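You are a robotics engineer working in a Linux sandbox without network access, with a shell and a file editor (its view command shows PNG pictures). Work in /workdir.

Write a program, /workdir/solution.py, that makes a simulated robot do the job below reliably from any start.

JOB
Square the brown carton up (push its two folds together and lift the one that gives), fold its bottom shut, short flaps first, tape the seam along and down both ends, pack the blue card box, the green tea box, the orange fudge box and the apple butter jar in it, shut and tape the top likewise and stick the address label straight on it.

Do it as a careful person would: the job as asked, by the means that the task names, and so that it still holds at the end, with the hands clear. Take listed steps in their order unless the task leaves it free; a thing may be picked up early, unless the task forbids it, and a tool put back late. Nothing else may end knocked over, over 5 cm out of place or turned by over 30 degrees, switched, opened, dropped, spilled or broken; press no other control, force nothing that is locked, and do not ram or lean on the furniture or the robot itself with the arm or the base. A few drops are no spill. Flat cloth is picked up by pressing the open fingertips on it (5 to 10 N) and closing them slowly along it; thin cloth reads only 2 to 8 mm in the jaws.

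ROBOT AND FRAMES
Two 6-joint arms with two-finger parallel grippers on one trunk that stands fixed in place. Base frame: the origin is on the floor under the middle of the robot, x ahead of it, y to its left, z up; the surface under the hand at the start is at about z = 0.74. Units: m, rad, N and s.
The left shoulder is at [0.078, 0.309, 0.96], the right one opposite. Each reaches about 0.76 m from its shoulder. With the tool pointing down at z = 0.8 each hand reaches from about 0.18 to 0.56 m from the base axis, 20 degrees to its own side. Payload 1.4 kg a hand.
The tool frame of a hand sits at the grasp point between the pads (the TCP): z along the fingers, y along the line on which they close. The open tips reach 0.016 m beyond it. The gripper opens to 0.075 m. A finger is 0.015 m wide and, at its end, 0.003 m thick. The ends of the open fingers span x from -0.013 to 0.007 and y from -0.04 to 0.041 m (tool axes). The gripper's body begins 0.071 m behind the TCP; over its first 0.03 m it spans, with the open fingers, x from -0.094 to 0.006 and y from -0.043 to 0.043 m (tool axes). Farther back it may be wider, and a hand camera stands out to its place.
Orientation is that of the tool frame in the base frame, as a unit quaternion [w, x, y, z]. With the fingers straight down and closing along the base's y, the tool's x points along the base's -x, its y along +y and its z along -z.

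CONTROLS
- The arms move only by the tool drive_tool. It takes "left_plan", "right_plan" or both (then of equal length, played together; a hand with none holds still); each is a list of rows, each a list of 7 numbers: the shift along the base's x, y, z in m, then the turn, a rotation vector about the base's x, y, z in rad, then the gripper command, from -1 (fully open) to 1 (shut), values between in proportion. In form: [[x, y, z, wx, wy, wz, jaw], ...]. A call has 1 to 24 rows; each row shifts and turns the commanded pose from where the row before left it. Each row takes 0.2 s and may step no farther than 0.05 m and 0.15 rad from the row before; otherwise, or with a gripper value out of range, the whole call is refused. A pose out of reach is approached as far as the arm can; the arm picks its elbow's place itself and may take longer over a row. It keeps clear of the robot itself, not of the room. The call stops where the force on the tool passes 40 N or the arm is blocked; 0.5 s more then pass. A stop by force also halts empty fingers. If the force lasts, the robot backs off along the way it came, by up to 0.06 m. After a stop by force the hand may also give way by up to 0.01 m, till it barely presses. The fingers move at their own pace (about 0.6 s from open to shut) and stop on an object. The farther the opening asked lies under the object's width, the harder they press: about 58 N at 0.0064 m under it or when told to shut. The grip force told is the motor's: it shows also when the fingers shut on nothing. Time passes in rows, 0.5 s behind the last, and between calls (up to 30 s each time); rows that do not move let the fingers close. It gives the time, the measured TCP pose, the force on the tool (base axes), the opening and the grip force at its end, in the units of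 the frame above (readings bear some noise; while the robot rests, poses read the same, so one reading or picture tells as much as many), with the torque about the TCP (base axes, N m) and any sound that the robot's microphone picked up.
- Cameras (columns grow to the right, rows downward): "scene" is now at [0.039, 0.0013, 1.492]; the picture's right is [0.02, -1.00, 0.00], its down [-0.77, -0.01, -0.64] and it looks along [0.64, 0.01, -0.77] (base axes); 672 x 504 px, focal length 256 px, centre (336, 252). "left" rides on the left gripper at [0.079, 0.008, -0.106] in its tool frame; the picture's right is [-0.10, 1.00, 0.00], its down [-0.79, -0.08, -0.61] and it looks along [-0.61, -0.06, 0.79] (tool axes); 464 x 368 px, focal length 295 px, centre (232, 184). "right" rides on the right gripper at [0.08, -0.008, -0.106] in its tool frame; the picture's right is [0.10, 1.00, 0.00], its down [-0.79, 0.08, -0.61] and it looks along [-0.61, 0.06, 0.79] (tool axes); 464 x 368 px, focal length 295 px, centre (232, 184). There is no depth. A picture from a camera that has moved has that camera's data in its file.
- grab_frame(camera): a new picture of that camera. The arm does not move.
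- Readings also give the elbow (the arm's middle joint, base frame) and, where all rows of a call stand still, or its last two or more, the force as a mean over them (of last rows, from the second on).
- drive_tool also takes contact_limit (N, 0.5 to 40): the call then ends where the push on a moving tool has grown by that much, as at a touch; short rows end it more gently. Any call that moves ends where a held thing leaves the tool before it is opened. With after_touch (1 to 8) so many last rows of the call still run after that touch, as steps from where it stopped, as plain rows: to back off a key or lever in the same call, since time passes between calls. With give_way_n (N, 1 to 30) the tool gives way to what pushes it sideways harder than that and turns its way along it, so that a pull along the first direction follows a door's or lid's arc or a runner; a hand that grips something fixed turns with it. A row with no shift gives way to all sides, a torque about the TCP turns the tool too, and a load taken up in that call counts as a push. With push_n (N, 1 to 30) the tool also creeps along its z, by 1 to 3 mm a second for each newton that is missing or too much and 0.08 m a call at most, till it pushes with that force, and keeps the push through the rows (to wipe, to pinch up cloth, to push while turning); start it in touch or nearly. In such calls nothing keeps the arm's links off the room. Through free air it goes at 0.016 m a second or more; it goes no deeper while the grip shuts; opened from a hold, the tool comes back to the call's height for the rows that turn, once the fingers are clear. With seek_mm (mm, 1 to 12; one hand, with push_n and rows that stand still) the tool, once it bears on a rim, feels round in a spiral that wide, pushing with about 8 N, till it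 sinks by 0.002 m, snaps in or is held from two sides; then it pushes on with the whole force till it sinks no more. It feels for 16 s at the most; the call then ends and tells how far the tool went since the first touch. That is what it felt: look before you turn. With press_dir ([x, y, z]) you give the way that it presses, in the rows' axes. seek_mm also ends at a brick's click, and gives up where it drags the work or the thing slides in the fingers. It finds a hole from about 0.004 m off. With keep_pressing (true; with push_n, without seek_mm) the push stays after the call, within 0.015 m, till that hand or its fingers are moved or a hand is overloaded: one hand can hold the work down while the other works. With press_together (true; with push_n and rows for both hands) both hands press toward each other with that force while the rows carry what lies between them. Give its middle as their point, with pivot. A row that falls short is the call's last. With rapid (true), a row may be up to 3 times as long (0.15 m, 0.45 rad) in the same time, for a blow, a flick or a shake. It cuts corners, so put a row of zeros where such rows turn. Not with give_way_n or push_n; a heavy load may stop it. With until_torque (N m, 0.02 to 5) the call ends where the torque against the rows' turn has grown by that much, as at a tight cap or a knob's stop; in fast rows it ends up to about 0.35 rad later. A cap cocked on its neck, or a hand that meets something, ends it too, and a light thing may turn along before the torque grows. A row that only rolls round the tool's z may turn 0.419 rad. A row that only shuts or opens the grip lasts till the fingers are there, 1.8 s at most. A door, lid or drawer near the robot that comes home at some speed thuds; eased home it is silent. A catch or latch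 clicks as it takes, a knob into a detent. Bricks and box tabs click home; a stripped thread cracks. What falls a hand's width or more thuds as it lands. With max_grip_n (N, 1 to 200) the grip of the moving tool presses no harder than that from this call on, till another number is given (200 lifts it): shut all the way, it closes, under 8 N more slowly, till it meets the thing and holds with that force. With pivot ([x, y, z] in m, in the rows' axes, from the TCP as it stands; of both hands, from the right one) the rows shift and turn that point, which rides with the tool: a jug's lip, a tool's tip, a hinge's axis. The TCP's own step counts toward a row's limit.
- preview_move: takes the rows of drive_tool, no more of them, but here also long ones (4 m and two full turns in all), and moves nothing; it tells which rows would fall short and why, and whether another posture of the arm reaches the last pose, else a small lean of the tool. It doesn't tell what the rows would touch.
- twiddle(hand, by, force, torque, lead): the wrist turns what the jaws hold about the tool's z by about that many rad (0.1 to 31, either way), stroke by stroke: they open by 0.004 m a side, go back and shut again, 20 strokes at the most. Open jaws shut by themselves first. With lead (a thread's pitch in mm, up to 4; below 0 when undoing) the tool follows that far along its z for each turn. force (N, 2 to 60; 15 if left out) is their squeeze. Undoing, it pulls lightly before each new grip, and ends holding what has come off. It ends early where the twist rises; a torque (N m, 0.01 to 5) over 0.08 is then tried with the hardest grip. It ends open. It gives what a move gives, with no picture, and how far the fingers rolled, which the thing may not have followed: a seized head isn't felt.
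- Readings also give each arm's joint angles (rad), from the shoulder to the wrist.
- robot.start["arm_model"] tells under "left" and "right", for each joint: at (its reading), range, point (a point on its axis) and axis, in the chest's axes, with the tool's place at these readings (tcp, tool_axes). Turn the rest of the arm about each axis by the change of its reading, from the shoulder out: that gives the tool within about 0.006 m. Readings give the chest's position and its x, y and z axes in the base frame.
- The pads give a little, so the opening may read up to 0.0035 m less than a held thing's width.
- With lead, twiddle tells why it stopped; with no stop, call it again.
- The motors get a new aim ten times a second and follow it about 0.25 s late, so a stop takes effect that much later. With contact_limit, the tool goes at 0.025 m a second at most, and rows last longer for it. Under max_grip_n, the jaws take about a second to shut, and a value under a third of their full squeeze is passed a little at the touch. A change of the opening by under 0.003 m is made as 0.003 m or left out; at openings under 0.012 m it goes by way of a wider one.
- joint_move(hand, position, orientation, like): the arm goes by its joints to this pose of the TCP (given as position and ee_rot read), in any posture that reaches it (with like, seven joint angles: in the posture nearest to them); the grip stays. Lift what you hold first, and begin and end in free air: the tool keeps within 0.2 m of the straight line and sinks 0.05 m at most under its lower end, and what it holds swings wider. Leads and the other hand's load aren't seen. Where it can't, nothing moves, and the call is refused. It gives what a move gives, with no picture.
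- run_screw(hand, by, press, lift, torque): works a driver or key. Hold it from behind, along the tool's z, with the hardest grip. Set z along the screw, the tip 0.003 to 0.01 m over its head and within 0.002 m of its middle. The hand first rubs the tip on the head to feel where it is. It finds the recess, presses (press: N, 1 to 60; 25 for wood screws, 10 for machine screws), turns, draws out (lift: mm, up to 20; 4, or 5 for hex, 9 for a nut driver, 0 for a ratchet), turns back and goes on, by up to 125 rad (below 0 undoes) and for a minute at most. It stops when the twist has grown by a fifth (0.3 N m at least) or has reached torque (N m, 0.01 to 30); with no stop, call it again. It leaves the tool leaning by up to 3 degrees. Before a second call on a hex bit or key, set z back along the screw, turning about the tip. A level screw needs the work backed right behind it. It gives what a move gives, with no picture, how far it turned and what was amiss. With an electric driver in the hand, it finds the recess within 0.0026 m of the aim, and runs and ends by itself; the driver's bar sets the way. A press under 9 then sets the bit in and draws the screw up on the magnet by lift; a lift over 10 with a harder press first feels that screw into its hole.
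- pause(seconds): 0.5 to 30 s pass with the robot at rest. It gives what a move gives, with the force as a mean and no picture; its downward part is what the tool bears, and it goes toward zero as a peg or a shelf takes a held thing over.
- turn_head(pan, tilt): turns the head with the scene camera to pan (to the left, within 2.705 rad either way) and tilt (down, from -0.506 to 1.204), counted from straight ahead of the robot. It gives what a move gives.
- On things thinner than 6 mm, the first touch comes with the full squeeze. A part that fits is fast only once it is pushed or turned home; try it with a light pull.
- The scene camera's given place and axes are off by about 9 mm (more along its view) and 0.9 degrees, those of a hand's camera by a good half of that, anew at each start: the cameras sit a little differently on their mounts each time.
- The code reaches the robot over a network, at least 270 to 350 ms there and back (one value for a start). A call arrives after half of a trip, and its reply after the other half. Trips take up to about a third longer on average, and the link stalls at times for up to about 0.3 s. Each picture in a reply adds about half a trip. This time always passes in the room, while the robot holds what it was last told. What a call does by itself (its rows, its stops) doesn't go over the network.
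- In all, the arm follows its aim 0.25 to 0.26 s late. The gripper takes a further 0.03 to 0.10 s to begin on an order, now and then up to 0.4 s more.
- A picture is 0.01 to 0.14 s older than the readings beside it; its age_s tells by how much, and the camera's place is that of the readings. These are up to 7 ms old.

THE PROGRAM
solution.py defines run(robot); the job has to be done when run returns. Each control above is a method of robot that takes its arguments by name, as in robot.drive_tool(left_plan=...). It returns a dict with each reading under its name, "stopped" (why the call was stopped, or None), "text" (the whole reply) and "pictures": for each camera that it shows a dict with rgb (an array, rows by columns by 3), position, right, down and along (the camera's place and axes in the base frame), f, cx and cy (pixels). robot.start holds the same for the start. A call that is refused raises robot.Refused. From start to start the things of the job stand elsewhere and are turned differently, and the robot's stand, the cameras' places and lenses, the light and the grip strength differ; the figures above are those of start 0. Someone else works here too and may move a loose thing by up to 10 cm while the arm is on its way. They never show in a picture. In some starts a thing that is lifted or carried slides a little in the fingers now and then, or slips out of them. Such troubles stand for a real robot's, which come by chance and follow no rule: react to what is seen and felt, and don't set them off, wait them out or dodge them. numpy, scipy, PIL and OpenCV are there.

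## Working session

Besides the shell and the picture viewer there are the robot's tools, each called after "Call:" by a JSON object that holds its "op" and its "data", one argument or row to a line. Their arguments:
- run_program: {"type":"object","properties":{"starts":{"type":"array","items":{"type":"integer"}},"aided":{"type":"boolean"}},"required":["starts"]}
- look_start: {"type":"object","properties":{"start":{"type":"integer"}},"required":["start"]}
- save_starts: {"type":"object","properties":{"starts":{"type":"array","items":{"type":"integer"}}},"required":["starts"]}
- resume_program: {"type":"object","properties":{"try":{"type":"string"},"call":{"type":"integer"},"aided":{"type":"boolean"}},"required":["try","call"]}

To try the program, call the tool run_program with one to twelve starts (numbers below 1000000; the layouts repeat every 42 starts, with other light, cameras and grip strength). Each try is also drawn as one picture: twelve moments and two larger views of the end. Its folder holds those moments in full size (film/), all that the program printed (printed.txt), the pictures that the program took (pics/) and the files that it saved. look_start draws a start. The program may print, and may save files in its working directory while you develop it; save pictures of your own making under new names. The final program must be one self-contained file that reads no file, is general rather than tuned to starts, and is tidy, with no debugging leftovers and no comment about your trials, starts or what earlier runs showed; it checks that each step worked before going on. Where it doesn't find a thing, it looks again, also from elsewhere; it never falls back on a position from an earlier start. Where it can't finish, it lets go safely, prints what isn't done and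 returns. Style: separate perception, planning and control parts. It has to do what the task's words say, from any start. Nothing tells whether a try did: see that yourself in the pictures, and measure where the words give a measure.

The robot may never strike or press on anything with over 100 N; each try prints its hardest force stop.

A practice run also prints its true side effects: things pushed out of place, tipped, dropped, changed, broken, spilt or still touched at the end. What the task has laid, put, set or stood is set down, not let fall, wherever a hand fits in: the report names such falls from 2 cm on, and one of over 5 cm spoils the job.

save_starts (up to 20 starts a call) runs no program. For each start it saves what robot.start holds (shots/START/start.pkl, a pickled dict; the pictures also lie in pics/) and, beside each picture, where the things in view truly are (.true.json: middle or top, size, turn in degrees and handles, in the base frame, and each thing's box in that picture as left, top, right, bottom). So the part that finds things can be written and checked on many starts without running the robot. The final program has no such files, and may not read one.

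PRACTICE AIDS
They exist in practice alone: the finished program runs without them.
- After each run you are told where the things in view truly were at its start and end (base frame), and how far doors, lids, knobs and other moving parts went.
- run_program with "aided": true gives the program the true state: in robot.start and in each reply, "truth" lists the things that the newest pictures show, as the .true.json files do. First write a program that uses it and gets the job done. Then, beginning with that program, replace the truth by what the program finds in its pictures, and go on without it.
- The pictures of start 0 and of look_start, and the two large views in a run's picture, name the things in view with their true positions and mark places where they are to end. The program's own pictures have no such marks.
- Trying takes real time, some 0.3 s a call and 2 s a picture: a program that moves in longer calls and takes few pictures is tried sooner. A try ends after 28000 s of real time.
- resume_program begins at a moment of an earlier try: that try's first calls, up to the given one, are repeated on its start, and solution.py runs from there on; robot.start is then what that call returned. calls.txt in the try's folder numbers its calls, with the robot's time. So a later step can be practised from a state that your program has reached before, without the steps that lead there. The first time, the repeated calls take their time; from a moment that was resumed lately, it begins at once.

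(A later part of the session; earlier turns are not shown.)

```bash
cd /workdir && sed -n 400,500p src/60_scripts.py && cat src/65_places.py src/70_control.py
```

```text
    """The plan of taking a good and carrying it, with the good in the hand on its middle paths."""
    take = plan.paths[0]
    held = Frame(take.tcp()[-1], take.turns[-1]).local(good.points(0.03))
    plan.paths[1:-1] = [replace(path, held=held) for path in plan.paths[1:-1]]
    return plan


def plan_move(arm, good, target, room):
    """Take a good across its width and set it down elsewhere. Jaws that come askew turn it square."""
    leans = (0, 15, 30, 45, -15, -30, -45)
    spin, lean, askew, left = (choices(range(0, 360, 30), leans, [0], [0]) if good.round
                               else choices((0, 180), leans, (0, -18, 18), (0, -8, 8)))
    meeting, grasp = good_grasp(good, spin + askew, lean, left), good_grasp(good, spin, lean, left)
    gap = min(OPEN, good.size[1] + 0.024)
    plan = choose((lean / 30) ** 2 + (askew / 12) ** 2 + (left / 6) ** 2,
                  (room, grasping(arm, good.frame, meeting, gap, 0.07, 0)),
                  (room, grasping(arm, good.frame, meeting, 0, 0.07)),
                  (room, grasping(arm, target.frame, grasp, 0, 0.07, 0)),
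                  (room, grasping(arm, target.frame, grasp, gap, 0, 0.07)))
    return with_held(plan, good) + sweep(room, target.points())


# The goods go into two stacks, which leave room for the right short flap to be bent inward.
# For each: how far beyond the seam its middle is, how much the hand leans, and what it lies on.
STOWAGE = {'blue card box': (0.04, 20, None), 'green tea box': (-0.032, 0, None),
           'orange fudge box': (-0.032, 0, 'green tea box'), 'apple butter jar': (0.042, 16, 'blue card box')}
PACKING_DEPTH = 0.014


def plan_stowing(good, carton, room):
    """The right hand, which fits the carton only lengthwise, enters at the middle and goes over to a wall."""
    across, lean, under = STOWAGE[good.name]
    floor = 0.008 + sum(below.size[2] for below in GOODS if below.name == under) + good.size[1] / 2 * sind(lean)
    over = Carton.WALL + Carton.FLAP + 0.025 - floor
    grasp = good_grasp(good, np.zeros((1, 1)), 0, deepest=PACKING_DEPTH)

    def phase(gap, shares, rises):
        leans = lean * np.interp(rises, (0.07, over), (1, 0.4))
        frames = carton.frame.child(vectors(across * shares, 0.01, floor + rises), Ry(-leans) @ Rz(-90))
        return room, grasping(RIGHT, frames, grasp, gap, 0)
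    return choose([0], phase(0, V(0.3, 0.4, 1, 1), V(over, 0.07, 0.03, 0)),
                  phase(good.size[1] + 0.01, V(1, 1, 0.4, 0.3) - V(0, 0.01, 0, 0) * lean, V(0, 0.025, 0.07, over)))


def plan_packing(good, carton, room):
    """Take a good from the table and stow it."""
    spin, = choices(range(0, 360, 30) if good.round else (0, 180))
    grasp, outside = good_grasp(good, spin, 0, deepest=PACKING_DEPTH), room.holding(*carton.boxes())
    plan = choose(0 * spin, (outside, grasping(RIGHT, good.frame, grasp, min(OPEN, good.size[1] + 0.024), 0.07, 0)),
                  (outside, grasping(RIGHT, good.frame, grasp, 0, 0.07)))
    return with_held(plan + plan_stowing(good, carton, room), good)


def plan_labelling(feeder, carton, room):
    """The left hand draws the label off and lays it beside the seam; the right holds it while the left lets go."""
    rim, top = carton.rim.child(V(0, 0, Carton.CARD / 2)), carton.boxes()
    askew, roll, half, lean = choices((0, 15, -15, 30, -30, 45), (-90, 90), (-1, 1), (78, 68, 58))
    hold = vectors(-LABEL[0] / 2 + 0.016, 0.018 * sind(askew) * 2, 0)

    def at_feeder(gap, back, up):
        turn = Rz(-askew) @ tilted(lean, 0, roll)
        points = hold + vectors(-np.array(back) * cosd(askew), np.array(back) * sind(askew), up)
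        return room.holding(*top).touching(feeder.boxes()[0]), Path(LEFT, points, turn, gap).within(feeder.label())

    def at_carton(gap, back, up):
        label = rim.child(vectors(0.032 * half, 0.008, 0), Rz(-90))
        points = hold + vectors(-np.array(back) * cosd(askew), np.array(back) * sind(askew), up)
        return (room.holding(feeder.boxes()[0]).touching(*top),
                Path(LEFT, points, Rz(-askew) @ tilted(68, 0, roll), gap).within(label))
    plan = choose((askew / 15) ** 2 + (roll > 0) / 2 + ((78 - lean) / 10) ** 2,
                  at_feeder(0.026, (0.05, 0.036, 0), (0.03, 0, 0)),
                  at_feeder(0, (0.01, 0.03, 0.05, 0.05), (0.003, 0.013, 0.043, 0.11)),
                  at_carton(0, (-0.014, -0.014, -0.008, -0.003, 0), (0.11, 0.068, 0.04, 0.02, 0.007)),
                  at_carton(0.009, (0, 0.03, 0.06), (0.011, 0.014, 0.06)))
    laid = plan.paths[2][-1:]
    spot = rim.at(np.sign(rim.local(laid.points[0])[0]) * 0.032, -0.025, 0)
    return plan + plan_dabs([spot], room.holding(feeder.boxes()[0]).touching(*top).beside(laid))


def plan_dabs(spots, room):
    """The right hand's shut fingers press on one spot after another; rubbing would drag the carton along."""
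    lean, left, roll = choices((15, 30, 40, -30), (0, 15), (0, 45, 90, -45, -90))
    points = np.concatenate([spot + np.outer((0.018, 0.002, 0, 0, 0.002, 0.018), UP) for spot in spots])
    points[[0, -1], 2] += 0.025
    path = Path(RIGHT, points, tilted(lean, left, roll), 0, downward(np.tile((0, 0, 7, 8, 0, 0), len(spots))))
    return choose((lean / 60) ** 2, (room, path))


def plan_smoothing(label, carton, room):
    """Press the label down all over, from its middle outward."""
    along, across = np.repeat((-0.015, -0.045, 0.015, 0.045), 2), 0.022 * V(1, -1, -1, 1, 1, -1, -1, 1)
    return plan_dabs(label.frame.at(across, along, Carton.WALL + Carton.CARD), room.touching(*carton.boxes()))

# ======================================================================================
# Planning: where each step is done
# ======================================================================================

SHUT = dict(near=90.0, right=90.0, far=90.0, left=90.0)
STAGE = np.array([(0.33, 0.06, TABLE_Z, 0.085)])        # where the left hand passes goods to the right


def around(thing, xs, ys, yaws, scales=(0.05, 0.05, 15)):
    """Other places for a thing, each with a cost that grows with its distance."""
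    return [(np.sum((V(x - thing.x, y - thing.y, yaw - thing.yaw) / scales) ** 2),
             replace(thing, x=x, y=y, yaw=yaw)) for x in xs for y in ys for yaw in yaws]


def resting(table, points, least):
    if table.inset(points).min() < least:
        raise Setback('the place is too near the table\'s edge')


def in_the_way(thing, needed, margin=0.02):
    """Whether a thing comes near any of some balls (x, y, z, radius)."""
    return min((box.distance(needed[:, :3]) - needed[:, 3]).min() for box in thing.boxes()) < margin


def plan_sealing(carton, table, room):
    """Closing and taping the upper end of the standing carton."""
    resting(table, carton.panels()[:4].reshape(-1, 3), -0.005)
    plan = plan_steadying(carton, carton, room)
    short = plan_short_flaps(carton, room, plan.paths[2][-1:])
    return plan + short + plan_long_flaps(carton, room, short.paths[2]) + plan_taping(carton, GUN_GRASP, room)


@dataclass
class Places:
    """The carton as it is to lie or stand for each stage, and the space that the work needs."""
    flat: Carton
    upturned: Carton
    lying: Carton
    upright: Carton
    needed: np.ndarray


def choose_places(scene):
    """Places for all stages, as if the goods and the gun were out of the way."""
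    table, start = scene.table, scene.carton
    loose = [start, scene.gun, *scene.goods.values()]
    room = scene.room(*loose)
    xs, ys = np.arange(0.345, 0.53, 0.015), np.arange(-0.25, -0.02, 0.02)

    def squaring(flat):
        resting(table, flat.frame.at(V(-0.146, -0.111), V(0, -0.29), 0), 0.012)
        plan = sweep(room, flat.points()) + plan_squaring(flat, room)
        plan += plan_raising(replace(flat, x=flat.x + NUDGE + 0.004, shear=90), upturned, room)
        return plan if flat is start else plan + plan_drag(start, flat, room)

    def turning(tube):
        resting(table, tube.frame.at(-0.131, V(-0.112, 0.112), 0), 0.008)
        return plan_tumble(replace(upturned, **SHUT), tube, room) + plan_raising(tube, upright, room)

    def at_bottom(carton):
        later = plan_tumble(replace(carton, **SHUT), Carton(0.48, -0.12, 5), Room([], []))
        return plan_sealing(carton, table, room) + Plan(cost=later.cost)

    def at_top(carton):
        later = (plan_stowing(GOODS[1], carton, room)
                 + plan_labelling(scene.feeder, replace(carton, **SHUT), scene.room(scene.feeder, *loose)))
        return plan_sealing(carton, table, room) + Plan(cost=later.cost)

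    work = Carton(0.43, -0.13, 30, standing=True, shear=90)
    upturned, bottom = cheapest(around(work, xs, ys, (28, 32, 36), (0.08, 0.08, 20)), at_bottom, 25)
    upright, top = cheapest(around(replace(work, yaw=38, tail_shut=True), xs, ys, (34, 38, 42), (0.08, 0.08, 10)), at_top, 25)
    lying, turn = cheapest(around(Carton(0.46, -0.13, 10, shear=90, tail_shut=True), xs, ys, (-10, 0, 10, 20),
                                  (0.08, 0.08, 30)), turning, 15)
    options = around(replace(start, x=0.45, y=-0.14, yaw=0), np.arange(0.395, 0.53, 0.01), np.arange(-0.29, -0.02, 0.02),
                     range(-20, 16, 5), (0.1, 0.1, 25))
    options = [(cost + (max(flat.y - table.y - 0.14, 0) / 0.04) ** 2, flat) for cost, flat in [(-1.5, start)] + options]
    flat, square = cheapest(options, squaring, 30)
    needed = (square + bottom + turn + top).swept()
    return Places(flat, upturned, lying, upright, needed[needed[:, 2] - needed[:, 3] < TABLE_Z + 0.09])


def plan_gun_parking(scene, places):
    """The nearest place for the gun where it is out of the way and can be taken up for taping."""
    gun, room = scene.gun, scene.room(scene.gun)
    later = scene.room(scene.gun, scene.carton).holding(*places.upturned.boxes())

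    def parking(target):
        resting(scene.table, target.frame.place(np.array([NIL, Gun.ROLL, Gun.CENTRE])), 0.04)
        if in_the_way(target, places.needed):
            raise Setback('there is no place for the tape gun')
        plan = plan_gun_lift(target, later)
        return Plan(cost=plan.cost) + (Plan() if target is gun else plan_gun_slide(gun, target, room))
    options = around(gun, np.arange(0.4, 0.7, 0.025), np.arange(-0.66, -0.4, 0.025), range(10, 71, 10), (0.15, 0.15, 60))
    return cheapest([(-2, gun)] + options, parking)


def plan_gun_return(gun, home, room):
    """The place nearest to where the gun first lay to which it can be slid back."""
    options = [(share, Gun(*(V(*astuple(home)) * (1 - share) + V(*astuple(gun)) * share))) for share in np.linspace(0, 1, 9)]
    return cheapest(options, lambda target: plan_gun_slide(gun, target, room), 1)[0]


def plan_clearing(good, scene, needed):
    """The nearest place for a good that is out of the way, and the move there."""
    room = scene.room(good)

    def clearing(target, margin):
        resting(scene.table, target.points(), margin / 3)
        if room.space(target.points()).min() < margin + 0.005 or in_the_way(target, needed, margin):
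            raise Setback(f'there is no place for the {good.name}')
        return by_either_hand(lambda arm: plan_move(arm, good, target, room))
    options = around(good, np.arange(0.23, 0.68, 0.02), np.arange(-0.02, 0.46, 0.02), good.yaw + good.turns(45), (0.2, 0.2, 120))
    with suppress(Setback):
        return cheapest(options, lambda target: clearing(target, 0.03), 6)
    return cheapest(options, lambda target: clearing(target, 0.015), 12)


def plan_passing(good, scene):
    """A place from which the right hand can pack a good, and the move there."""
    room = scene.room(good)

    def passing(target):
        resting(scene.table, target.points(), 0.005)
        if room.space(target.points()).min() < 0.025:
            raise Setback(f'there is no place for the {good.name}')
        onward = Plan(cost=plan_packing(target, scene.carton, scene.room(good, scene.carton)).cost)
        return by_either_hand(lambda arm: plan_move(arm, good, target, room)) + onward
    yaws = good.yaw + good.turns(30)
    return cheapest(around(replace(good, x=0.32, y=0.09), np.arange(0.24, 0.5, 0.025), np.arange(-0.04, 0.2, 0.025),
                           yaws, (0.08, 0.06, 150)), passing, 12)


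# ======================================================================================
# Control
# ======================================================================================

class Driver:
    """Moves the arms along paths. A push is made by aiming beyond the place with the soft joints."""

    def __init__(self, robot):
        self.robot = robot
        self.reading = dict(robot.start)
        self.heard = set()
        self.aim, self.key, self.bias, self.give = {}, {}, {}, {}
        self.load = dict.fromkeys(ARMS)         # weight and its centre in the tool frame
        self.bracing = None                     # the arm that takes up the other's push, till the next move
        for arm in ARMS:
            self.restart(arm, self.gap(arm))

    def joints(self, arm):
        return np.array(self.reading[f'{arm.name}_joint angles'])[[0, 1, 3, 4, 5, 6]]

    def pose(self, arm):
        return Frame(*arm.chain(self.joints(arm))[:2])

    def read_pose(self, arm):
        """The pose as the robot reckons it, in which its rows count."""
        w, x, y, z = self.reading[f'{arm.name}_ee_rot']
        return Frame(V(*self.reading[f'{arm.name}_position']), Rotation.from_quat([x, y, z, w]).as_matrix())

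    def gap(self, arm):
        return self.reading[f'{arm.name}_finger_gap']

    def is_parked(self, arm):
        return np.abs(self.joints(arm) - Arm.PARKED).max() < 0.15

    def where(self, arm, spot=TIP):
        return self.pose(arm).place(spot)

    def here(self, arm):
        """The hand's measured pose as a path of one key."""
        key, pose = self.key[arm], self.pose(arm)
        return replace(key, points=pose.place(key.spot), turns=pose.axes, pushes=NIL)

    def error(self, arm):
        """From where the hand's spot is to where it should be."""
        key = self.key[arm]
        return key.points[0] - self.where(arm, key.spot)

    def restart(self, arm, gap, held=None):
        pose = self.pose(arm)
        self.aim[arm] = self.read_pose(arm)
        self.key[arm] = Path(arm, pose.place(TIP), pose.axes, gap, held=held)
        self.bias[arm] = self.give[arm] = NIL

    def call(self, name, **arguments):
        try:
            reply = getattr(self.robot, name)(**arguments)
        except self.robot.Refused as refusal:
            raise Setback(f'{name} was refused: {refusal}') from None
        self.reading.update(reply)
        self.heard.update((reply.get('heard') or '').split(', '))
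        return reply

    def pause(self, seconds):
        self.call('pause', seconds=seconds)

    def command(self, paths, **options):
        """Send the keys of the paths, which are close together, as rows."""
        if self.bracing and all(path.arm is not self.bracing for path in paths):
            paths = [*paths, self.key[self.bracing][[0] * len(paths[0])]]
        courses, self.bracing = {}, None
        for path in paths:
            arm = path.arm
            joints = replace(path, pushes=path.pushes + self.bias[arm]).aims()[0]
            if self.load[arm]:
                weight, centre = self.load[arm]
                joints = joints + weight * arm.jacobian(path.joints()[0], centre)[..., 2] / Arm.STIFFNESS
            tcp, turns = arm.ideal(joints.clip(Arm.LOW + (0.02, 0.02, 0.4, 0.02, 0.1, 0.02), Arm.HIGH - 0.02))[:2]
            courses[arm] = (Path(arm, self.aim[arm].origin, self.aim[arm].axes, path.gaps[0], spot=NIL)
                            + Path(arm, tcp, turns, path.gaps, spot=NIL))
        counts = np.max([course.steps(0.048) for course in courses.values()], 0)
        courses = {arm: course[:1] + course.divided(counts) for arm, course in courses.items()}
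        for first in range(0, counts.sum(), 24):
            plans = {}
            for arm, course in courses.items():
                part = course[first:first + 25]
                plans[f'{arm.name}_plan'] = np.c_[np.diff(part.points, axis=0),
                                                  turn_between(part.turns[:-1], part.turns[1:]),
                                                  np.clip(1 - 2 * part.gaps[1:] / OPEN, -1, 1)].tolist()
            reply = self.call('drive_tool', **plans, **options)
            for arm, course in courses.items():
                last = min(first + 24, len(course) - 1)
                self.aim[arm] = Frame(course.points[last], course.turns[last])
            if reply['stopped'] or 'out of reach' in reply['text']:
                for arm in ARMS if reply['stopped'] else courses:
                    self.restart(arm, self.key[arm].gaps[0], self.key[arm].held)
                raise Setback(reply['stopped'] or 'an arm fell short')
        for path in paths:
            self.key[path.arm] = path[-1:].shifted(-self.give[path.arm])

    def follow(self, *paths, step=0.02, every=200, steer=(), press=(), guard=None, until=None):
        """Go along the paths together, looking at the readings after every so many rows.

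        Arms in steer are brought back to their paths. Arms in press are steered across their push
        and go along it as far as it takes to keep it up. A lag over guard is a setback, and the
        sound named in until ends the move.
        """
        courses = [self.key[path.arm] + path for path in paths]
        if any(course[1:].joints()[1].min() < -0.02 for course in courses):
            raise Setback('the move is out of reach')
        counts = np.max([course.steps(step) for course in courses], 0)
        courses = [course.divided(counts) for course in courses]
        for first in range(0, counts.sum(), every):
            for course in courses:
                self.swing_bias(course.arm, course.pushes[first])
            self.command([course[first:first + every].shifted(self.give[course.arm]) for course in courses])
            for path in paths:
                if guard and length(self.error(path.arm)) > guard:
                    raise Setback(f'the {path.arm.name} hand met something')
                if path.arm in steer or path.arm in press:
                    self.correct(path.arm, path.arm in press)
            if until in self.heard:
                break

    def bear(self, path, guard=0.025, keep=0.6):
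        """Push a stiff crease along a path, and wait where it lags. The other hand takes up the push.

        Of what had to be added to the push at one key, only a share is kept for the next.
        """
        arm, holder = path.arm, other(path.arm)
        course = self.key[arm] + path
        course = course.divided(course.steps(0.012))
        self.felt(holder)
        held = self.key[holder].shifted(-self.error(holder) * (1, 1, 0))
        share = 0.8 * (length(held.pushes[0]) > 1 or 0.001 < self.gap(holder) < 0.01)
        for key in (course[i:i + 1] for i in range(len(course))):
            self.swing_bias(arm, key.pushes[0])
            self.bias[arm] = keep * self.bias[arm]
            for _ in range(4):
                back = share * (key.pushes + self.bias[arm]) * (1, 1, 0)
                self.command([key, replace(held, pushes=held.pushes - back)])
                self.bracing, self.key[holder], lag = holder, held, length(self.error(arm))
                self.correct(arm)
                self.correct(holder, pressing=True)
                self.give[holder] = NIL
                if lag < 0.009:
                    break
            if lag > guard:
                raise Setback(f'the {arm.name} hand met something')

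    def swing_bias(self, arm, push):
        """What a push has lacked turns along with it."""
        before = self.key[arm].pushes[0]
        if min(length(before), length(push)) > 1 and before @ push > 0:
            self.bias[arm] = turn_of(np.cross(before, push) / length(before) / length(push)) @ self.bias[arm]

    def correct(self, arm, pressing=False):
        key, error = self.key[arm], self.error(arm)
        directions = np.eye(3)
        self.give[arm] = NIL
        if pressing and length(key.pushes[0]) > 1:
            normal, *across = np.linalg.svd(key.pushes)[2]
            directions = np.array(across)
            self.bias[arm] = self.bias[arm] - normal * (self.bias[arm] @ normal)
            self.give[arm] = -normal * np.clip(error @ normal, -0.025, 0.025)
        jacobian = arm.jacobian(self.joints(arm), key.spot) @ directions.T
        softness = jacobian.T @ (jacobian / Arm.STIFFNESS[:, None])
        bias = self.bias[arm] + 0.6 * np.linalg.solve(softness, directions @ error) @ directions
        self.bias[arm] = bias * min(1, (4 if pressing else 7) / max(length(bias), 1e-9))

    def felt(self, arm):
        """How far off its path a pressing hand has met the surface; it goes on from there."""
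        give, self.give[arm] = self.give[arm], NIL
        self.key[arm] = self.key[arm].shifted(give)
        return give

    def settle(self, *arms, within=0.0015, tries=5):
        """Work off what friction leaves between free hands and their places."""
        for _ in range(tries):
            off = [arm for arm in arms if length(self.error(arm)) > within]
            if not off:
                break
            for arm in off:
                self.correct(arm)
            self.command([self.key[arm] for arm in off])

    def relax(self, *arms):
        """Stop pushing and stay where the hands are."""
        for arm in arms:
            self.bias[arm] = self.give[arm] = NIL
            self.key[arm] = replace(self.here(arm), pushes=self.key[arm].pushes)
        self.follow(*[self.here(arm) for arm in arms])

    def unload(self, arm):
        self.load[arm], self.key[arm] = None, replace(self.key[arm], held=None)

    def grip(self, arm, gap, force=200):
        """Move the fingers alone and tell the opening that they come to."""
        self.key[arm] = replace(self.key[arm], gaps=gap)
        jaw = float(np.clip(1 - 2 * gap / OPEN, -1, 1))
        self.call('drive_tool', **{f'{arm.name}_plan': [[0] * 6 + [jaw]]}, max_grip_n=force)
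        return self.gap(arm)

    def travel(self, path, room):
        """Go through free air to the first key of a path."""
        arm, goal = path.arm, replace(path[:1], pushes=NIL)
        room = room.solid().beside(self.here(other(arm)))
        gap = max(goal.gaps[0], self.gap(arm)) if goal.held is None else self.gap(arm)
        postures = [self.joints(arm), *room.route(arm, self.joints(arm), goal.joints()[0][0], gap, goal.held)]
        stride = 0.11 if goal.held is None else 0.07
        joints = np.concatenate([[*np.linspace(a, b, int(np.abs(b - a).max() / stride) + 2)[1:], b]
                                 for a, b in zip(postures, postures[1:])])
        tcp, turns = arm.chain(joints)[:2]
        clear = np.r_[room.clearance(arm, joints[:-1], gap) > 0.025, True]
        gaps = np.where(clear.cumsum() > 0, goal.gaps[0], self.key[arm].gaps[0])    # the jaws wait till they are clear
        self.bias[arm] = self.give[arm] = NIL
        self.command([replace(goal, points=tcp + turns @ goal.spot, turns=turns, gaps=gaps)])
        pose, aim = self.read_pose(arm), self.aim[arm]
        off, skew = pose.origin - aim.origin, turn_between(aim.axes, pose.axes)
        if goal.held is None and length(off) < 0.04:
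            share = 0.9 if length(off) > 0.008 or length(skew) > 0.06 else 0.3
            self.aim[arm] = Frame(aim.origin + share * off, turn_of(share * skew) @ aim.axes)
```

```bash
cd /workdir && sed -n 1,420p src/80_job.py
```

```text
# ======================================================================================
# The job
# ======================================================================================

class Job:
    """The steps of the job. Each looks, acts and checks, and can be begun again after a setback."""

    TRIES = 5
    SQUARE = 83                         # the least angle between the walls that will do
    GOODS_GRIP, LABEL_GRIP = 12, 20
    HALF_FOLDED = 25                    # the angle guessed for a flap that has got away from the finger
    ROOMY, MOST_PUSH = 0.64, 0.036      # how far off the leaflet should stand, and how far it may be pushed

    def __init__(self, robot):
        self.driver = Driver(robot)
        self.eye = Eye(self.driver)
        self.scene = self.first_scene = self.places = None
        self.wall_taped = False                 # the right wall, where the strip begins, can't be seen
        self.sprung = {}                        # angles to which the flaps go back if the hands let go
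        self.carried = {}                       # for a hand: what it carries, and the paths to put that back

    def steps(self):
        return {'find the things': self.survey,
                'make room': self.make_room,
                'square the carton': self.square,
                'stand it bottom up': lambda: self.stand(self.places.upturned),
                'fold the bottom shut': lambda: self.fold(self.places.upturned),
                'tape the bottom': self.tape,
                'lay it on its side': self.tumble,
                'stand it upright': lambda: self.stand(self.places.upright),
                **{f'pack the {name}': lambda name=name: self.pack(name) for name in STOWAGE},
                'fold the top shut': lambda: self.fold(self.places.upright),
                'tape the top': self.tape,
                'stick the label on': self.label,
                'put the tape gun back': self.return_gun}

    def run(self):
        names = list(self.steps())
        for name, step in self.steps().items():
            if not self.attempt(name, step):
                print('Not done: ' + '; '.join(names[names.index(name):]) + '.')
                return
        self.park()
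        print('The carton is packed, taped and labelled.')

    def attempt(self, name, step):
        for _ in range(self.TRIES):
            try:
                step()
                return True
            except Setback as setback:
                print(f'Trying to {name}: {setback}.')
                self.recover()
        return False

    def recover(self):
        """Put down what the hands hold, let go and get clear."""
        if self.sprung:
            self.sprung, self.scene.carton = {}, replace(self.scene.carton, **self.sprung)
        for action in (self.let_go, self.back_off, self.put_down, self.park):
            for arm in ARMS:
                try:
                    action(arm)
                except Setback as setback:
                    print(f'Getting the {arm.name} hand clear: {setback}.')

    def let_go(self, arm):
        """Stop pushing, and open jaws that pinch something which is not being carried."""
        driver = self.driver
        driver.relax(arm)
        if driver.gap(arm) < 0.01:
            self.carried.pop(arm, None)
            driver.unload(arm)
        if arm not in self.carried and driver.key[arm].gaps[0] == 0 and driver.gap(arm) > 0.001:
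            driver.grip(arm, min(driver.gap(arm) + 0.03, OPEN))

    def back_off(self, arm):
        driver = self.driver
        if not driver.is_parked(arm):
            driver.follow(plan_retreat(driver.here(arm), self.room().beside(driver.here(other(arm)))), step=0.015)

    def room(self, *without):
        carried = [thing for thing, _, _ in self.carried.values()]
        return self.scene.room(*without, *carried) if self.scene else UNKNOWN_ROOM

    def park(self, *arms):
        for arm in arms or (RIGHT, LEFT):
            if not self.driver.is_parked(arm):
                self.go(posture(arm, Arm.PARKED))

    def go(self, *paths):
        for path in paths:
            self.driver.travel(path, self.room())

    def look(self, *shapes, **free):
        """Find the carton with the arms out of the way."""
        self.park()
        return self.eye.carton(shapes or [self.scene.carton], **free)

    def survey(self):
        self.park()
        self.eye.calibrate()
        self.scene = self.eye.survey()
        self.first_scene = replace(self.scene)

    # ---- Carrying ----

    def pick_up(self, thing, take, lift, width, force):
        """Take a thing that reads so wide in the jaws and lift it."""
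        driver, arm = self.driver, take.arm
        self.go(take)
        self.eye.confirm(thing, arm if isinstance(thing, Good) else None)
        driver.follow(take, step=0.012, every=4, steer=[arm], guard=0.02)
        driver.settle(arm)
        self.carried[arm] = thing, lift[:1] + replace(take[-1:], gaps=0, held=lift.held), take[::-1]
        if abs(driver.grip(arm, 0, force) - width) > 0.008:
            raise Setback(f'the {thing.name} is not in the jaws')
        driver.relax(arm)
        if isinstance(thing, Gun):
            driver.load[arm] = Gun.WEIGHT, driver.pose(arm).local(thing.frame.place(Gun.CENTRE))
        driver.follow(lift)
        if abs(driver.gap(arm) - width) > 0.008:
            raise Setback(f'the {thing.name} has slipped')

    def put_down(self, arm, *paths):
        """Set down what a hand carries, at the end of the given way or else where it was taken."""
        driver = self.driver
        if arm not in self.carried:
            return
        lower, leave = paths or self.carried[arm][1:]
        if length(driver.where(arm, NIL) - lower.tcp()[0]) > 0.03:
            self.go(lower)
        driver.follow(lower.shifted(0.004 * UP), step=0.012, every=4, steer=[arm], guard=0.03)
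        driver.follow(replace(lower[-1:], pushes=downward(4)), step=0.004)
        driver.unload(arm)
        driver.relax(arm)
        del self.carried[arm]
        driver.grip(arm, leave.gaps[0])
        driver.follow(leave[1:], step=0.015)

    def move(self, good, target, plan):
        take, lift, lower, leave = plan
        self.pick_up(good, take, lift, good.size[1], self.GOODS_GRIP)
        self.go(lower)
        self.put_down(take.arm, lower, leave)
        self.scene.goods[good.name] = target
        self.park()
        self.scene.goods[good.name] = self.eye.thing(target)

    def slide_gun(self, target):
        driver, scene = self.driver, self.scene
        self.park()
        gun = scene.gun = self.eye.thing(scene.gun)
        if gun.is_near(target, 0.02, 6):
            return
        take, slide, leave = plan_gun_slide(gun, target, self.room(gun))
        self.go(take)
        self.eye.confirm(gun)
        driver.follow(take, step=0.012, every=4, steer=[RIGHT], guard=0.02)
        driver.settle(RIGHT)
        if abs(driver.grip(RIGHT, 0) - Gun.HANDLE) > 0.008:
            driver.grip(RIGHT, GUN_GAP)
            raise Setback('the tape gun is not in the jaws')
        driver.follow(slide, step=0.012, every=6, steer=[RIGHT])
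        driver.relax(RIGHT)
        driver.grip(RIGHT, GUN_GAP)
        driver.follow(leave[1:])
        scene.gun = target
        self.park()
        gun = scene.gun = self.eye.thing(target)
        if not gun.is_near(target, 0.03, 12):
            raise Setback('the tape gun is not at its place')

    def return_gun(self):
        self.slide_gun(plan_gun_return(self.scene.gun, self.first_scene.gun, self.room(self.scene.gun)))

    def clear(self, needed, *but):
        """Move the goods that stand where space is needed."""
        goods = self.scene.goods
        for name in sorted(goods, key=lambda name: -goods[name].y):
            if goods[name] not in but and in_the_way(goods[name], needed):
                self.park()
                good = goods[name] = self.eye.thing(goods[name])
                self.move(good, *plan_clearing(good, self.scene, needed))

    def push_leaflet(self):
        """Push the leaflet back a little if it leaves the carton no room to open."""
        driver, scene = self.driver, self.scene
        distance = min(self.ROOMY, self.first_scene.leaflet.x + self.MOST_PUSH) - scene.leaflet.x
        if distance < 0.01:
            return
        try:
            meet, push = plan_leaflet_push(scene.leaflet, distance, self.room(scene.leaflet))
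        except Setback:
            return
        self.go(meet)
        driver.follow(meet)
        driver.settle(RIGHT)
        scene.leaflet = replace(scene.leaflet, x=scene.leaflet.x + distance)
        driver.follow(push[:1], step=0.005, every=3, steer=[RIGHT], guard=0.03)
        driver.relax(RIGHT)
        driver.follow(push[1:])
        self.park()
        scene.leaflet, scene.brown_print = self.eye.leaflet(scene.table)

    def make_room(self):
        if not self.places:
            self.push_leaflet()
            self.places = choose_places(self.scene)
        self.clear(self.places.needed)
        self.place_flat(self.look())
        self.park_gun()

    def park_gun(self):
        driver, scene = self.driver, self.scene
        for _ in range(4):
            self.park()
            gun = scene.gun = self.eye.thing(scene.gun)
            try:
                target = plan_gun_parking(scene, self.places)[0]
            except Setback:
                behind, pull = plan_gun_pull(gun, self.room(gun))
                self.go(behind)
                self.eye.confirm(gun)
                driver.follow(behind, step=0.012, every=4, steer=[RIGHT], guard=0.02)
                driver.follow(pull, step=0.008)
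            else:
                return None if target is gun else self.slide_gun(target)
        raise Setback('the tape gun is out of reach')

    # ---- Erecting ----

    def drag(self, flat, paths):
        """Slide the flat carton under the fingertips."""
        driver, arms = self.driver, [path.arm for path in paths]
        self.go(*paths)
        self.eye.confirm(flat)
        driver.follow(*[path[:2] for path in paths], step=0.015, every=3, steer=arms)
        driver.follow(*[path[2:-2] for path in paths], step=0.008, every=3, press=arms)
        driver.follow(*[path[[-3] * 3] for path in paths], every=1, press=arms)
        driver.relax(*arms)
        driver.follow(*[path[-1:] for path in paths])

    def place_flat(self, flat):
        """Bring the carton to its place for squaring, as far as can be, and tell where it has got to."""
        for _ in range(3):
            target = replace(self.places.flat, shear=flat.shear)
            if flat.shear > 40 or flat.is_near(target, 0.018, 5):
                break
            try:
                plan = cheapest(enumerate((ARMS, [RIGHT])), lambda arms: plan_drag(flat, target, self.room(flat), arms), 1)[1]
            except Setback:
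                break
            self.drag(flat, plan.paths)
            flat = self.look(target, flat)
        return flat

    def look_opened(self):
        """Find the lying carton, however far it has opened."""
        carton = self.look(*[replace(self.scene.carton, shear=shear) for shear in (2, 45, 90)], shear=4)
        if carton.shear < 6:
            carton = self.scene.carton = replace(carton, shear=2)
        return carton

    def pin(self, flat, land, nudge, pin, leave):
        """Feel for the table, then for the ledge by which the lower flap juts out, and press on that.

        Tell by how much the ledge is off the planned one.
        """
        driver, amends = self.driver, NIL
        for _ in range(4):
            driver.follow(land[:2], step=0.01, every=3, steer=[LEFT])
            driver.follow(land[2:], step=0.003)
            table = driver.where(LEFT)[2]
            shift = amends + (table - TABLE_Z + 0.0005) * UP
            driver.follow(nudge[:1].shifted(shift), step=0.004)
            driver.follow(nudge[1:].shifted(shift), step=0.004, every=1, steer=[LEFT])
            shift = shift - driver.error(LEFT) * (1, 1, 0)
            driver.follow(pin.shifted(shift), step=0.004)
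            layers = round((driver.where(LEFT)[2] - table) / (Carton.CARD + 0.0004) + 0.15)
            if layers == 1:
                return shift
            amends = amends + (flat.frame.along(0.006, 0, 0.002) if layers < 1 else -0.002 * UP)
            driver.relax(LEFT)
            driver.follow(leave[:2].shifted(shift), step=0.01)
        raise Setback('the fingertip does not find the lower flap')

    def square(self):
        driver = self.driver
        flat = self.place_flat(self.look_opened() if self.scene.carton.shear > 2 else self.look())
        if flat.shear > self.SQUARE:
            return
        land, nudge, pin, leave, meet, arc, back = plan_squaring(flat, self.room(flat))
        self.go(land, meet)
        self.eye.confirm(flat)
        pinned = self.pin(flat, land, nudge, pin, leave)
        along, across = flat.frame.axes.T[:2]
        ahead = (NUDGE + pinned @ along) * along
        driver.follow(meet[:3].shifted(ahead), step=0.01, every=3, steer=[RIGHT])
        driver.follow(meet[3:].shifted(ahead), step=0.003)
        slid = 0.002 - driver.error(RIGHT) @ across
        if slid > 0.024:
            raise Setback('the carton slides away')
        self.scene.carton = replace(flat, shear=90)
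        driver.bear(arc.shifted(ahead + slid * across), guard=0.035, keep=1)
        driver.pause(15)
        driver.relax(RIGHT)
        driver.follow(back.shifted(ahead + slid * across))
        driver.relax(LEFT)
        driver.follow(leave.shifted(pinned), step=0.01)
        if self.look_opened().shear < self.SQUARE:
            raise Setback('the carton is not square')

    def stand(self, target):
        driver, tube = self.driver, self.look()
        enter, hook, pinch, carry, land, leave = plan_raising(tube, target, self.room(tube))
        self.go(enter)
        self.eye.confirm(tube)
        driver.follow(enter, step=0.012, every=3, steer=[LEFT], guard=0.015)
        driver.follow(hook, step=0.015)
        driver.follow(pinch)
        driver.grip(LEFT, 0)
        driver.follow(carry, step=0.015, every=6, steer=[LEFT], guard=0.04)
        driver.follow(land, step=0.008, every=5, steer=[LEFT], guard=0.04)
        driver.relax(LEFT)
        driver.grip(LEFT, OPEN)
        driver.follow(leave, step=0.015)
        self.scene.carton = replace(target, shear=tube.shear)
        if not self.look(self.scene.carton, tube, **({} if tube.tail_shut else dict(shear=2))).standing:
            raise Setback('the carton does not stand')

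    def clamp(self, plan):
        """Take the carton by its ends through a plan's moves."""
        driver = self.driver
        clamps, moves, releases = (plan.paths[i::3] for i in range(3))
        self.go(*clamps)
        self.eye.confirm(self.scene.carton)
        driver.follow(*[path[:2] for path in clamps], step=0.015)
        driver.settle(*ARMS)
        driver.follow(*[path[2:] for path in clamps], step=0.006)
        driver.follow(*moves, step=0.008)
        driver.follow(*releases, step=0.01)

    def tumble(self):
        carton, target = self.look(), self.places.lying
        self.clamp(plan_tumble(carton, target, self.room(carton)))
        self.scene.carton = target
        if self.look(target, carton).standing:
            raise Setback('the carton has not gone over')

    # ---- Sealing ----

    def steady(self, target):
        """Hold the open carton at its place with the right hand; tell the way to let go of it."""
        driver, carton = self.driver, self.scene.carton
        target = replace(carton, x=target.x, y=target.y, yaw=target.yaw)
        take, slide, turn, leave = plan_steadying(carton, target, self.room(carton))
        self.go(take)
        self.eye.confirm(carton)
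        driver.follow(take, step=0.012, every=3, steer=[RIGHT], guard=0.015)
        driver.settle(RIGHT)
        if not 0.001 < driver.grip(RIGHT, 0) < 0.007:
            raise Setback('the flap is not in the jaws')
        driver.follow(slide, step=0.01, every=6, steer=[RIGHT])
        driver.follow(turn, step=0.012, every=4, steer=[RIGHT])
        self.sprung['right'] = 20
        self.eye.carton([steadied(target)])
        return leave

    def folded(self, **sprung):
        self.sprung.update(sprung)
        self.scene.carton = replace(self.scene.carton, **dict.fromkeys(sprung, 90))

    def bend(self, name, path):
        """Push a flap over; if that fails, it is left part way."""
        self.sprung[name] = self.HALF_FOLDED
        self.driver.bear(path)

    def fold_short_flaps(self, place):
        """The left hand is left holding its flap down; the right one stays down by itself."""
        driver, scene = self.driver, self.scene
        let_go = self.steady(place) if scene.carton.left < 45 else None
        left_in, left_fold, left_hold, right_in, right_fold, overbend, right_out = plan_short_flaps(
            scene.carton, self.room(scene.carton), driver.here(RIGHT))
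        self.go(left_in)
        driver.follow(left_in, step=0.015)
        driver.settle(LEFT, within=0.002)
        self.bend('left', left_fold)
        self.folded(left=66)
        driver.follow(left_hold, step=0.004, guard=0.03)
        if let_go:
            driver.relax(RIGHT)
            driver.follow(let_go, step=0.008)
        if scene.carton.right < 90:
            self.go(right_in)
            driver.follow(right_in, step=0.015)
            self.bend('right', right_fold)
            driver.follow(overbend, step=0.014, every=1, steer=[RIGHT])
            driver.settle(RIGHT, within=0.004, tries=3)
            driver.pause(8)
            self.folded(right=90)
            driver.relax(RIGHT)
            driver.follow(right_out)
            self.park(RIGHT)
        self.eye.carton([scene.carton])

    def fold_long_flaps(self):
        """The left hand is left holding both down."""
        driver, carton = self.driver, self.scene.carton
        near_in, near_fold, near_hold, near_out, far_in, far_fold, hold = plan_long_flaps(
            carton, self.room(carton), driver.here(LEFT))
        if driver.is_parked(LEFT):
            self.go(far_in)
        self.go(near_in)
        self.eye.confirm(carton)
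        driver.follow(near_in, step=0.015)
        self.bend('near', near_fold)
        self.folded(left=90, near=53)
        driver.follow(near_hold, step=0.004, every=2, press=[RIGHT])
        driver.relax(LEFT)
```

```bash
cd /workdir && sed -n 420,610p src/80_job.py; cat src/75_eye.py
```

```text
        driver.relax(LEFT)
        driver.follow(far_in, step=0.012, every=3, steer=[LEFT])
        self.bend('far', far_fold)
        self.folded(far=53)
        driver.follow(hold, step=0.004, every=2, press=[LEFT], guard=0.025)
        driver.relax(RIGHT)
        driver.follow(near_out)

    def fold(self, place):
        carton, self.wall_taped = self.scene.carton, False
        carton = self.look(*[replace(carton, **{name: angle}) for name in SHUT for angle in (0, self.HALF_FOLDED, 50)
                             if getattr(carton, name) == self.HALF_FOLDED])
        if carton.near < 45:
            self.fold_short_flaps(place)
        self.fold_long_flaps()
        self.check_shut()

    def check_shut(self):
        self.park(RIGHT)
        if not is_shut(self.eye.view(), self.scene.carton):
            self.sprung['far'] = self.HALF_FOLDED
            raise Setback('the far flap is not down')

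    def hold_flaps(self, carton):
        """Press the folded flaps down again."""
        driver = self.driver
        hold, = plan_holding(carton, self.room(carton))
        self.go(hold)
        self.eye.confirm(carton)
        driver.follow(hold[:2], step=0.012)
        driver.settle(LEFT)
        driver.follow(hold[2:], step=0.005)
        self.folded(near=53, far=53)
        driver.follow(hold[[-1] * 2], every=1, press=[LEFT])
        self.check_shut()

    def is_sealed(self):
        scene = self.scene
        shut = replace(self.look(scene.carton, replace(scene.carton, **SHUT)), **SHUT)
        if self.wall_taped and is_taped(self.eye.latest, shut):
            scene.carton = shut
        return scene.carton is shut

    def tape(self):
        driver, scene = self.driver, self.scene
        if not self.sprung:
            self.park_gun()
            if scene.carton.far < 45:
                self.fold(scene.carton)
            elif self.is_sealed():
                return
            else:
                self.hold_flaps(scene.carton)
        view = self.eye.view()
        carton, gun = self.eye.carton([scene.carton], view), self.eye.thing(scene.gun, view)
        scene.gun = gun
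        take, lift = plan_gun_lift(gun, self.room(gun))
        room = self.room(gun, carton)
        showing = plan_taping(carton, GUN_GRASP, room).paths[0]
        self.pick_up(gun, take, lift, Gun.HANDLE, 200)
        self.go(showing)
        self.roll_tape(plan_taping(carton, self.eye.gun_grasp(view), room))
        self.put_down(RIGHT)
        if not self.is_sealed():
            raise Setback('the tape has not stuck all the way')

    def roll_tape(self, plan):
        """Lay one strip. The roller feels for the first wall and the top, since the gun is long and the wrist soft."""
        driver = self.driver
        approach, touch, wall, corner, first, second, over, down, leave, press = plan

        def roll(path, **options):
            driver.follow(path, step=0.007, every=2, **{'press' if path.pushes.any() else 'steer': [RIGHT]}, **options)
        driver.follow(approach, step=0.012, every=3, steer=[RIGHT])
        self.eye.confirm(self.scene.carton)
        driver.follow(touch, every=1, press=[RIGHT])
        felt = driver.felt(RIGHT)
        driver.heard.clear()
        roll(wall.shifted(felt))
        driver.relax(RIGHT)
        self.wall_taped |= 'rip' in driver.heard
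        roll(corner.shifted(felt))
        roll(first.shifted(felt))
        self.sprung = {}
        driver.relax(LEFT)
        self.back_off(LEFT)
        self.go(press)
        driver.follow(press, step=0.008)
        roll(second.shifted(felt))
        felt = felt + driver.felt(RIGHT)
        roll(over.shifted(felt))
        driver.heard.clear()
        roll(down.shifted(felt), until='snap')
        driver.relax(RIGHT)
        driver.follow(leave, step=0.015)
        driver.relax(LEFT)
        driver.follow(press[:1])

    # ---- Packing and labelling ----

    def peek(self, thing):
        """A view from close above a thing's place, by the right hand's camera."""
        self.go(*plan_peek(thing.frame.origin, self.room()))
        return self.eye.hand_view(RIGHT)

    def locate(self, good):
        """Where a good is on the table, or None if it is in the carton."""
        for look in (self.eye.view, lambda: self.peek(good)):
            with suppress(Setback):
                return self.eye.thing(good, look())
        if not is_packed(self.peek(self.scene.carton), good, self.scene.carton):
            raise Setback(f'the {good.name} is not to be seen')

    def fetch(self, good):
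        """Bring a good to where the right hand can take it, and tell where it has got to."""
        try:
            passing = plan_passing(good, self.scene)
        except Setback:
            self.clear(STAGE, good)
            passing = plan_passing(good, self.scene)
        self.move(good, *passing)
        return self.scene.goods[good.name]

    def pack(self, name):
        scene, carton = self.scene, self.look()
        good = scene.goods[name] = self.locate(scene.goods[name])
        if good:
            try:
                plan = plan_packing(good, carton, self.room(good, carton))
            except Setback:
                good = self.fetch(good)
                plan = plan_packing(good, carton, self.room(good, carton))
            take, lift, way_in, way_out = plan
            self.pick_up(good, take, lift, good.size[1], self.GOODS_GRIP)
            self.go(way_in)
            self.eye.confirm(carton)
            self.put_down(RIGHT, way_in, way_out)
            if not is_packed(self.eye.hand_view(RIGHT), good, carton):
                raise Setback(f'the {name} is not in the carton')
        del scene.goods[name]

    def lay_label(self, carton):
        driver, scene = self.driver, self.scene
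        feeder = scene.feeder = self.eye.thing(scene.feeder)
        if not is_loaded(self.eye.latest, feeder):
            raise Setback('the label is not to be seen')
        take, draw, lay, leave, dab = plan_labelling(feeder, carton, self.room(feeder, carton))
        self.go(take)
        self.eye.confirm(feeder)
        driver.follow(take[:2])
        driver.settle(LEFT)
        driver.follow(take[2:], step=0.008, every=2, steer=[LEFT], guard=0.015)
        driver.grip(LEFT, 0, self.LABEL_GRIP)
        driver.follow(draw, step=0.01)
        self.go(lay)
        self.eye.confirm(carton)
        if is_loaded(self.eye.latest, feeder):
            raise Setback('the label has stayed on the feeder')
        driver.follow(lay, step=0.008, every=2, steer=[LEFT])
        self.go(dab)
        driver.follow(dab[:4], step=0.008)
        driver.grip(LEFT, leave.gaps[0])
        driver.follow(leave, step=0.01)
        driver.follow(dab[4:], step=0.01)

    def label(self):
        carton = self.look()
        if not find_label(self.eye.latest, carton):
            self.lay_label(carton)
            carton = self.look()
        label = find_label(self.eye.latest, carton)
        if not label:
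            raise Setback('the label is not on the carton')
        dabs, = plan_smoothing(label, carton, self.room(carton))
        self.go(dabs)
        self.eye.confirm(carton)
        self.driver.follow(dabs, step=0.012)
        if abs(label.yaw - carton.yaw) > 8:
            print('The label is not quite straight.')


def run(robot):
    Job(robot).run()
class Eye:
    """Takes the pictures and keeps the scene up to date."""

    HEAD = ((0, 1.05), (-0.4, 0.95), (0.4, 0.95))

    def __init__(self, driver):
        self.driver = driver
        self.calibration = Calibration()
        self.scene = self.head = self.latest = None
        self.doubted = {}

    def picture(self, camera):
        return self.driver.call('grab_frame', camera=camera)['pictures'][camera]

    def view(self, head=HEAD[0]):
        """A new view by the scene camera, in which the robot counts as not seen."""
        if head != self.head:
            self.driver.call('turn_head', pan=head[0], tilt=head[1])
            self.head = head
        picture = self.picture('scene')
        self.mount = Camera.of(picture)
        view = self.latest = View(self.calibration.camera(self.mount), picture['rgb'])
        view.hidden |= view.mask([PLATFORM.corners()], 2)
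        for arm in ARMS:
            view.hide(*arm.balls(self.driver.joints(arm), self.driver.gap(arm)))
        return view

    def hand_view(self, arm):
        picture = self.picture(arm.name)
        camera, read, true = Camera.of(picture), self.driver.read_pose(arm), self.driver.pose(arm)
        view = View(replace(camera, origin=true.place(read.local(camera.origin)),
                            axes=true.axes @ read.axes.T @ camera.axes), picture['rgb'])
        centres, radii = arm.balls(self.driver.joints(arm), self.driver.gap(arm))
        view.hide(centres[:len(HAND) - 5], radii[:len(HAND) - 5] - 0.004)
        return view

    def find(self, name, finder, view):
        """What the finder finds in the given view or, failing that, in new ones."""
        for head in (None, *self.HEAD):
            if thing := finder(self.view(head) if head else view):
                return thing
        raise Setback(f'the {name} is not to be seen')

    def calibrate(self):
        """Show each fingertip to the scene camera in the postures that tell most."""
        driver, calibration, empty = self.driver, self.calibration, self.view()
        table = self.find('table', find_table, empty)
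        leaflet = self.leaflet(table, empty)[0]
        room = Room([table.frame.box((0, -0.7, 0), (0.7, 0.7, 0.075)), *leaflet.boxes()], [])
        empty.hidden |= ~empty.mask(table.hulls())
        for arm in ARMS:
            postures, seen = showing_postures(arm, empty, room.beside(driver.here(other(arm)))), 0
            while seen < 8 and len(postures):
                joints = postures[np.linalg.det(calibration.doubt(self.mount, arm, postures)).argmax()]
                postures = postures[length(postures - joints) > 0.4]
                driver.travel(posture(arm, joints), room)
                view, sighting = self.view(), (self.mount, arm, driver.joints(arm))
                reach = int(3.5 * np.sqrt(calibration.doubt(*sighting).diagonal().max())) + 2
                if (pixel := find_fingertip(view, empty, driver.pose(arm), reach)) is not None:
                    calibration.add(pixel, *sighting)
                    seen += 1
            driver.travel(posture(arm, Arm.PARKED), room)

    def survey(self):
        view = self.view()
        table = self.find('table', find_table, view)
        scene = self.scene = Scene(table, *self.leaflet(table, view))
        scene.feeder = self.thing(Feeder(0, 0, 0), view)
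        scene.gun = self.thing(Gun(0, 0, 0), view)
        scene.goods = {good.name: self.thing(good, view) for good in GOODS}
        self.carton([Carton(0.45, -0.15, 0)], view=view)
        return scene

    def leaflet(self, table, view=None):
        """The leaflet, and the points on it that look like card."""
        leaflet = self.find('leaflet', lambda view: find_leaflet(view, table), view or self.view())
        return leaflet, brown_print(self.latest, leaflet)

    def thing(self, thing, view=None):
        """Where a good, the feeder or the gun is now."""
        scene, carton = self.scene, self.scene.carton

        def finder(view):
            covered = view.mask(scene.leaflet.hulls() + ([carton.mouth()] if carton and carton.standing else []))
            return find_thing(view, thing, lambda place: scene.table.inset(place) > 0 and not covered[view.pixels(place)])
        return self.find(thing.name, finder, view or self.view())

    def carton(self, shapes, view=None, **free):
        self.scene.carton = self.find('carton', lambda view: find_carton(view, self.scene, shapes, free),
                                      view or self.view())
        return self.scene.carton

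    def confirm(self, thing, arm=None):
        """Make sure, with the hands at it, that a thing has not been moved; by a hand's camera if one is named.

        A doubt is not raised again about a thing that a clear look has since found at the same place.
        """
        view, most = (self.hand_view(arm), 0.018) if arm else (self.view(), 0.014)
        before = self.doubted.pop(thing.name, None)
        if has_moved(view, self.scene, thing, most) and not (before and before.apart(thing) < 0.005):
            self.doubted[thing.name] = thing
            raise Setback(f'the {thing.name} seems to have been moved')

    def gun_grasp(self, before):
        """The right tool's frame in that of the gun that it holds."""
        gun = find_held_gun(self.view(), before, HeldGun(self.driver.pose(RIGHT), GUN_GRASP))
        if not gun:
            raise Setback('the tape gun is not to be seen in the hand')
        return gun.grasp
```

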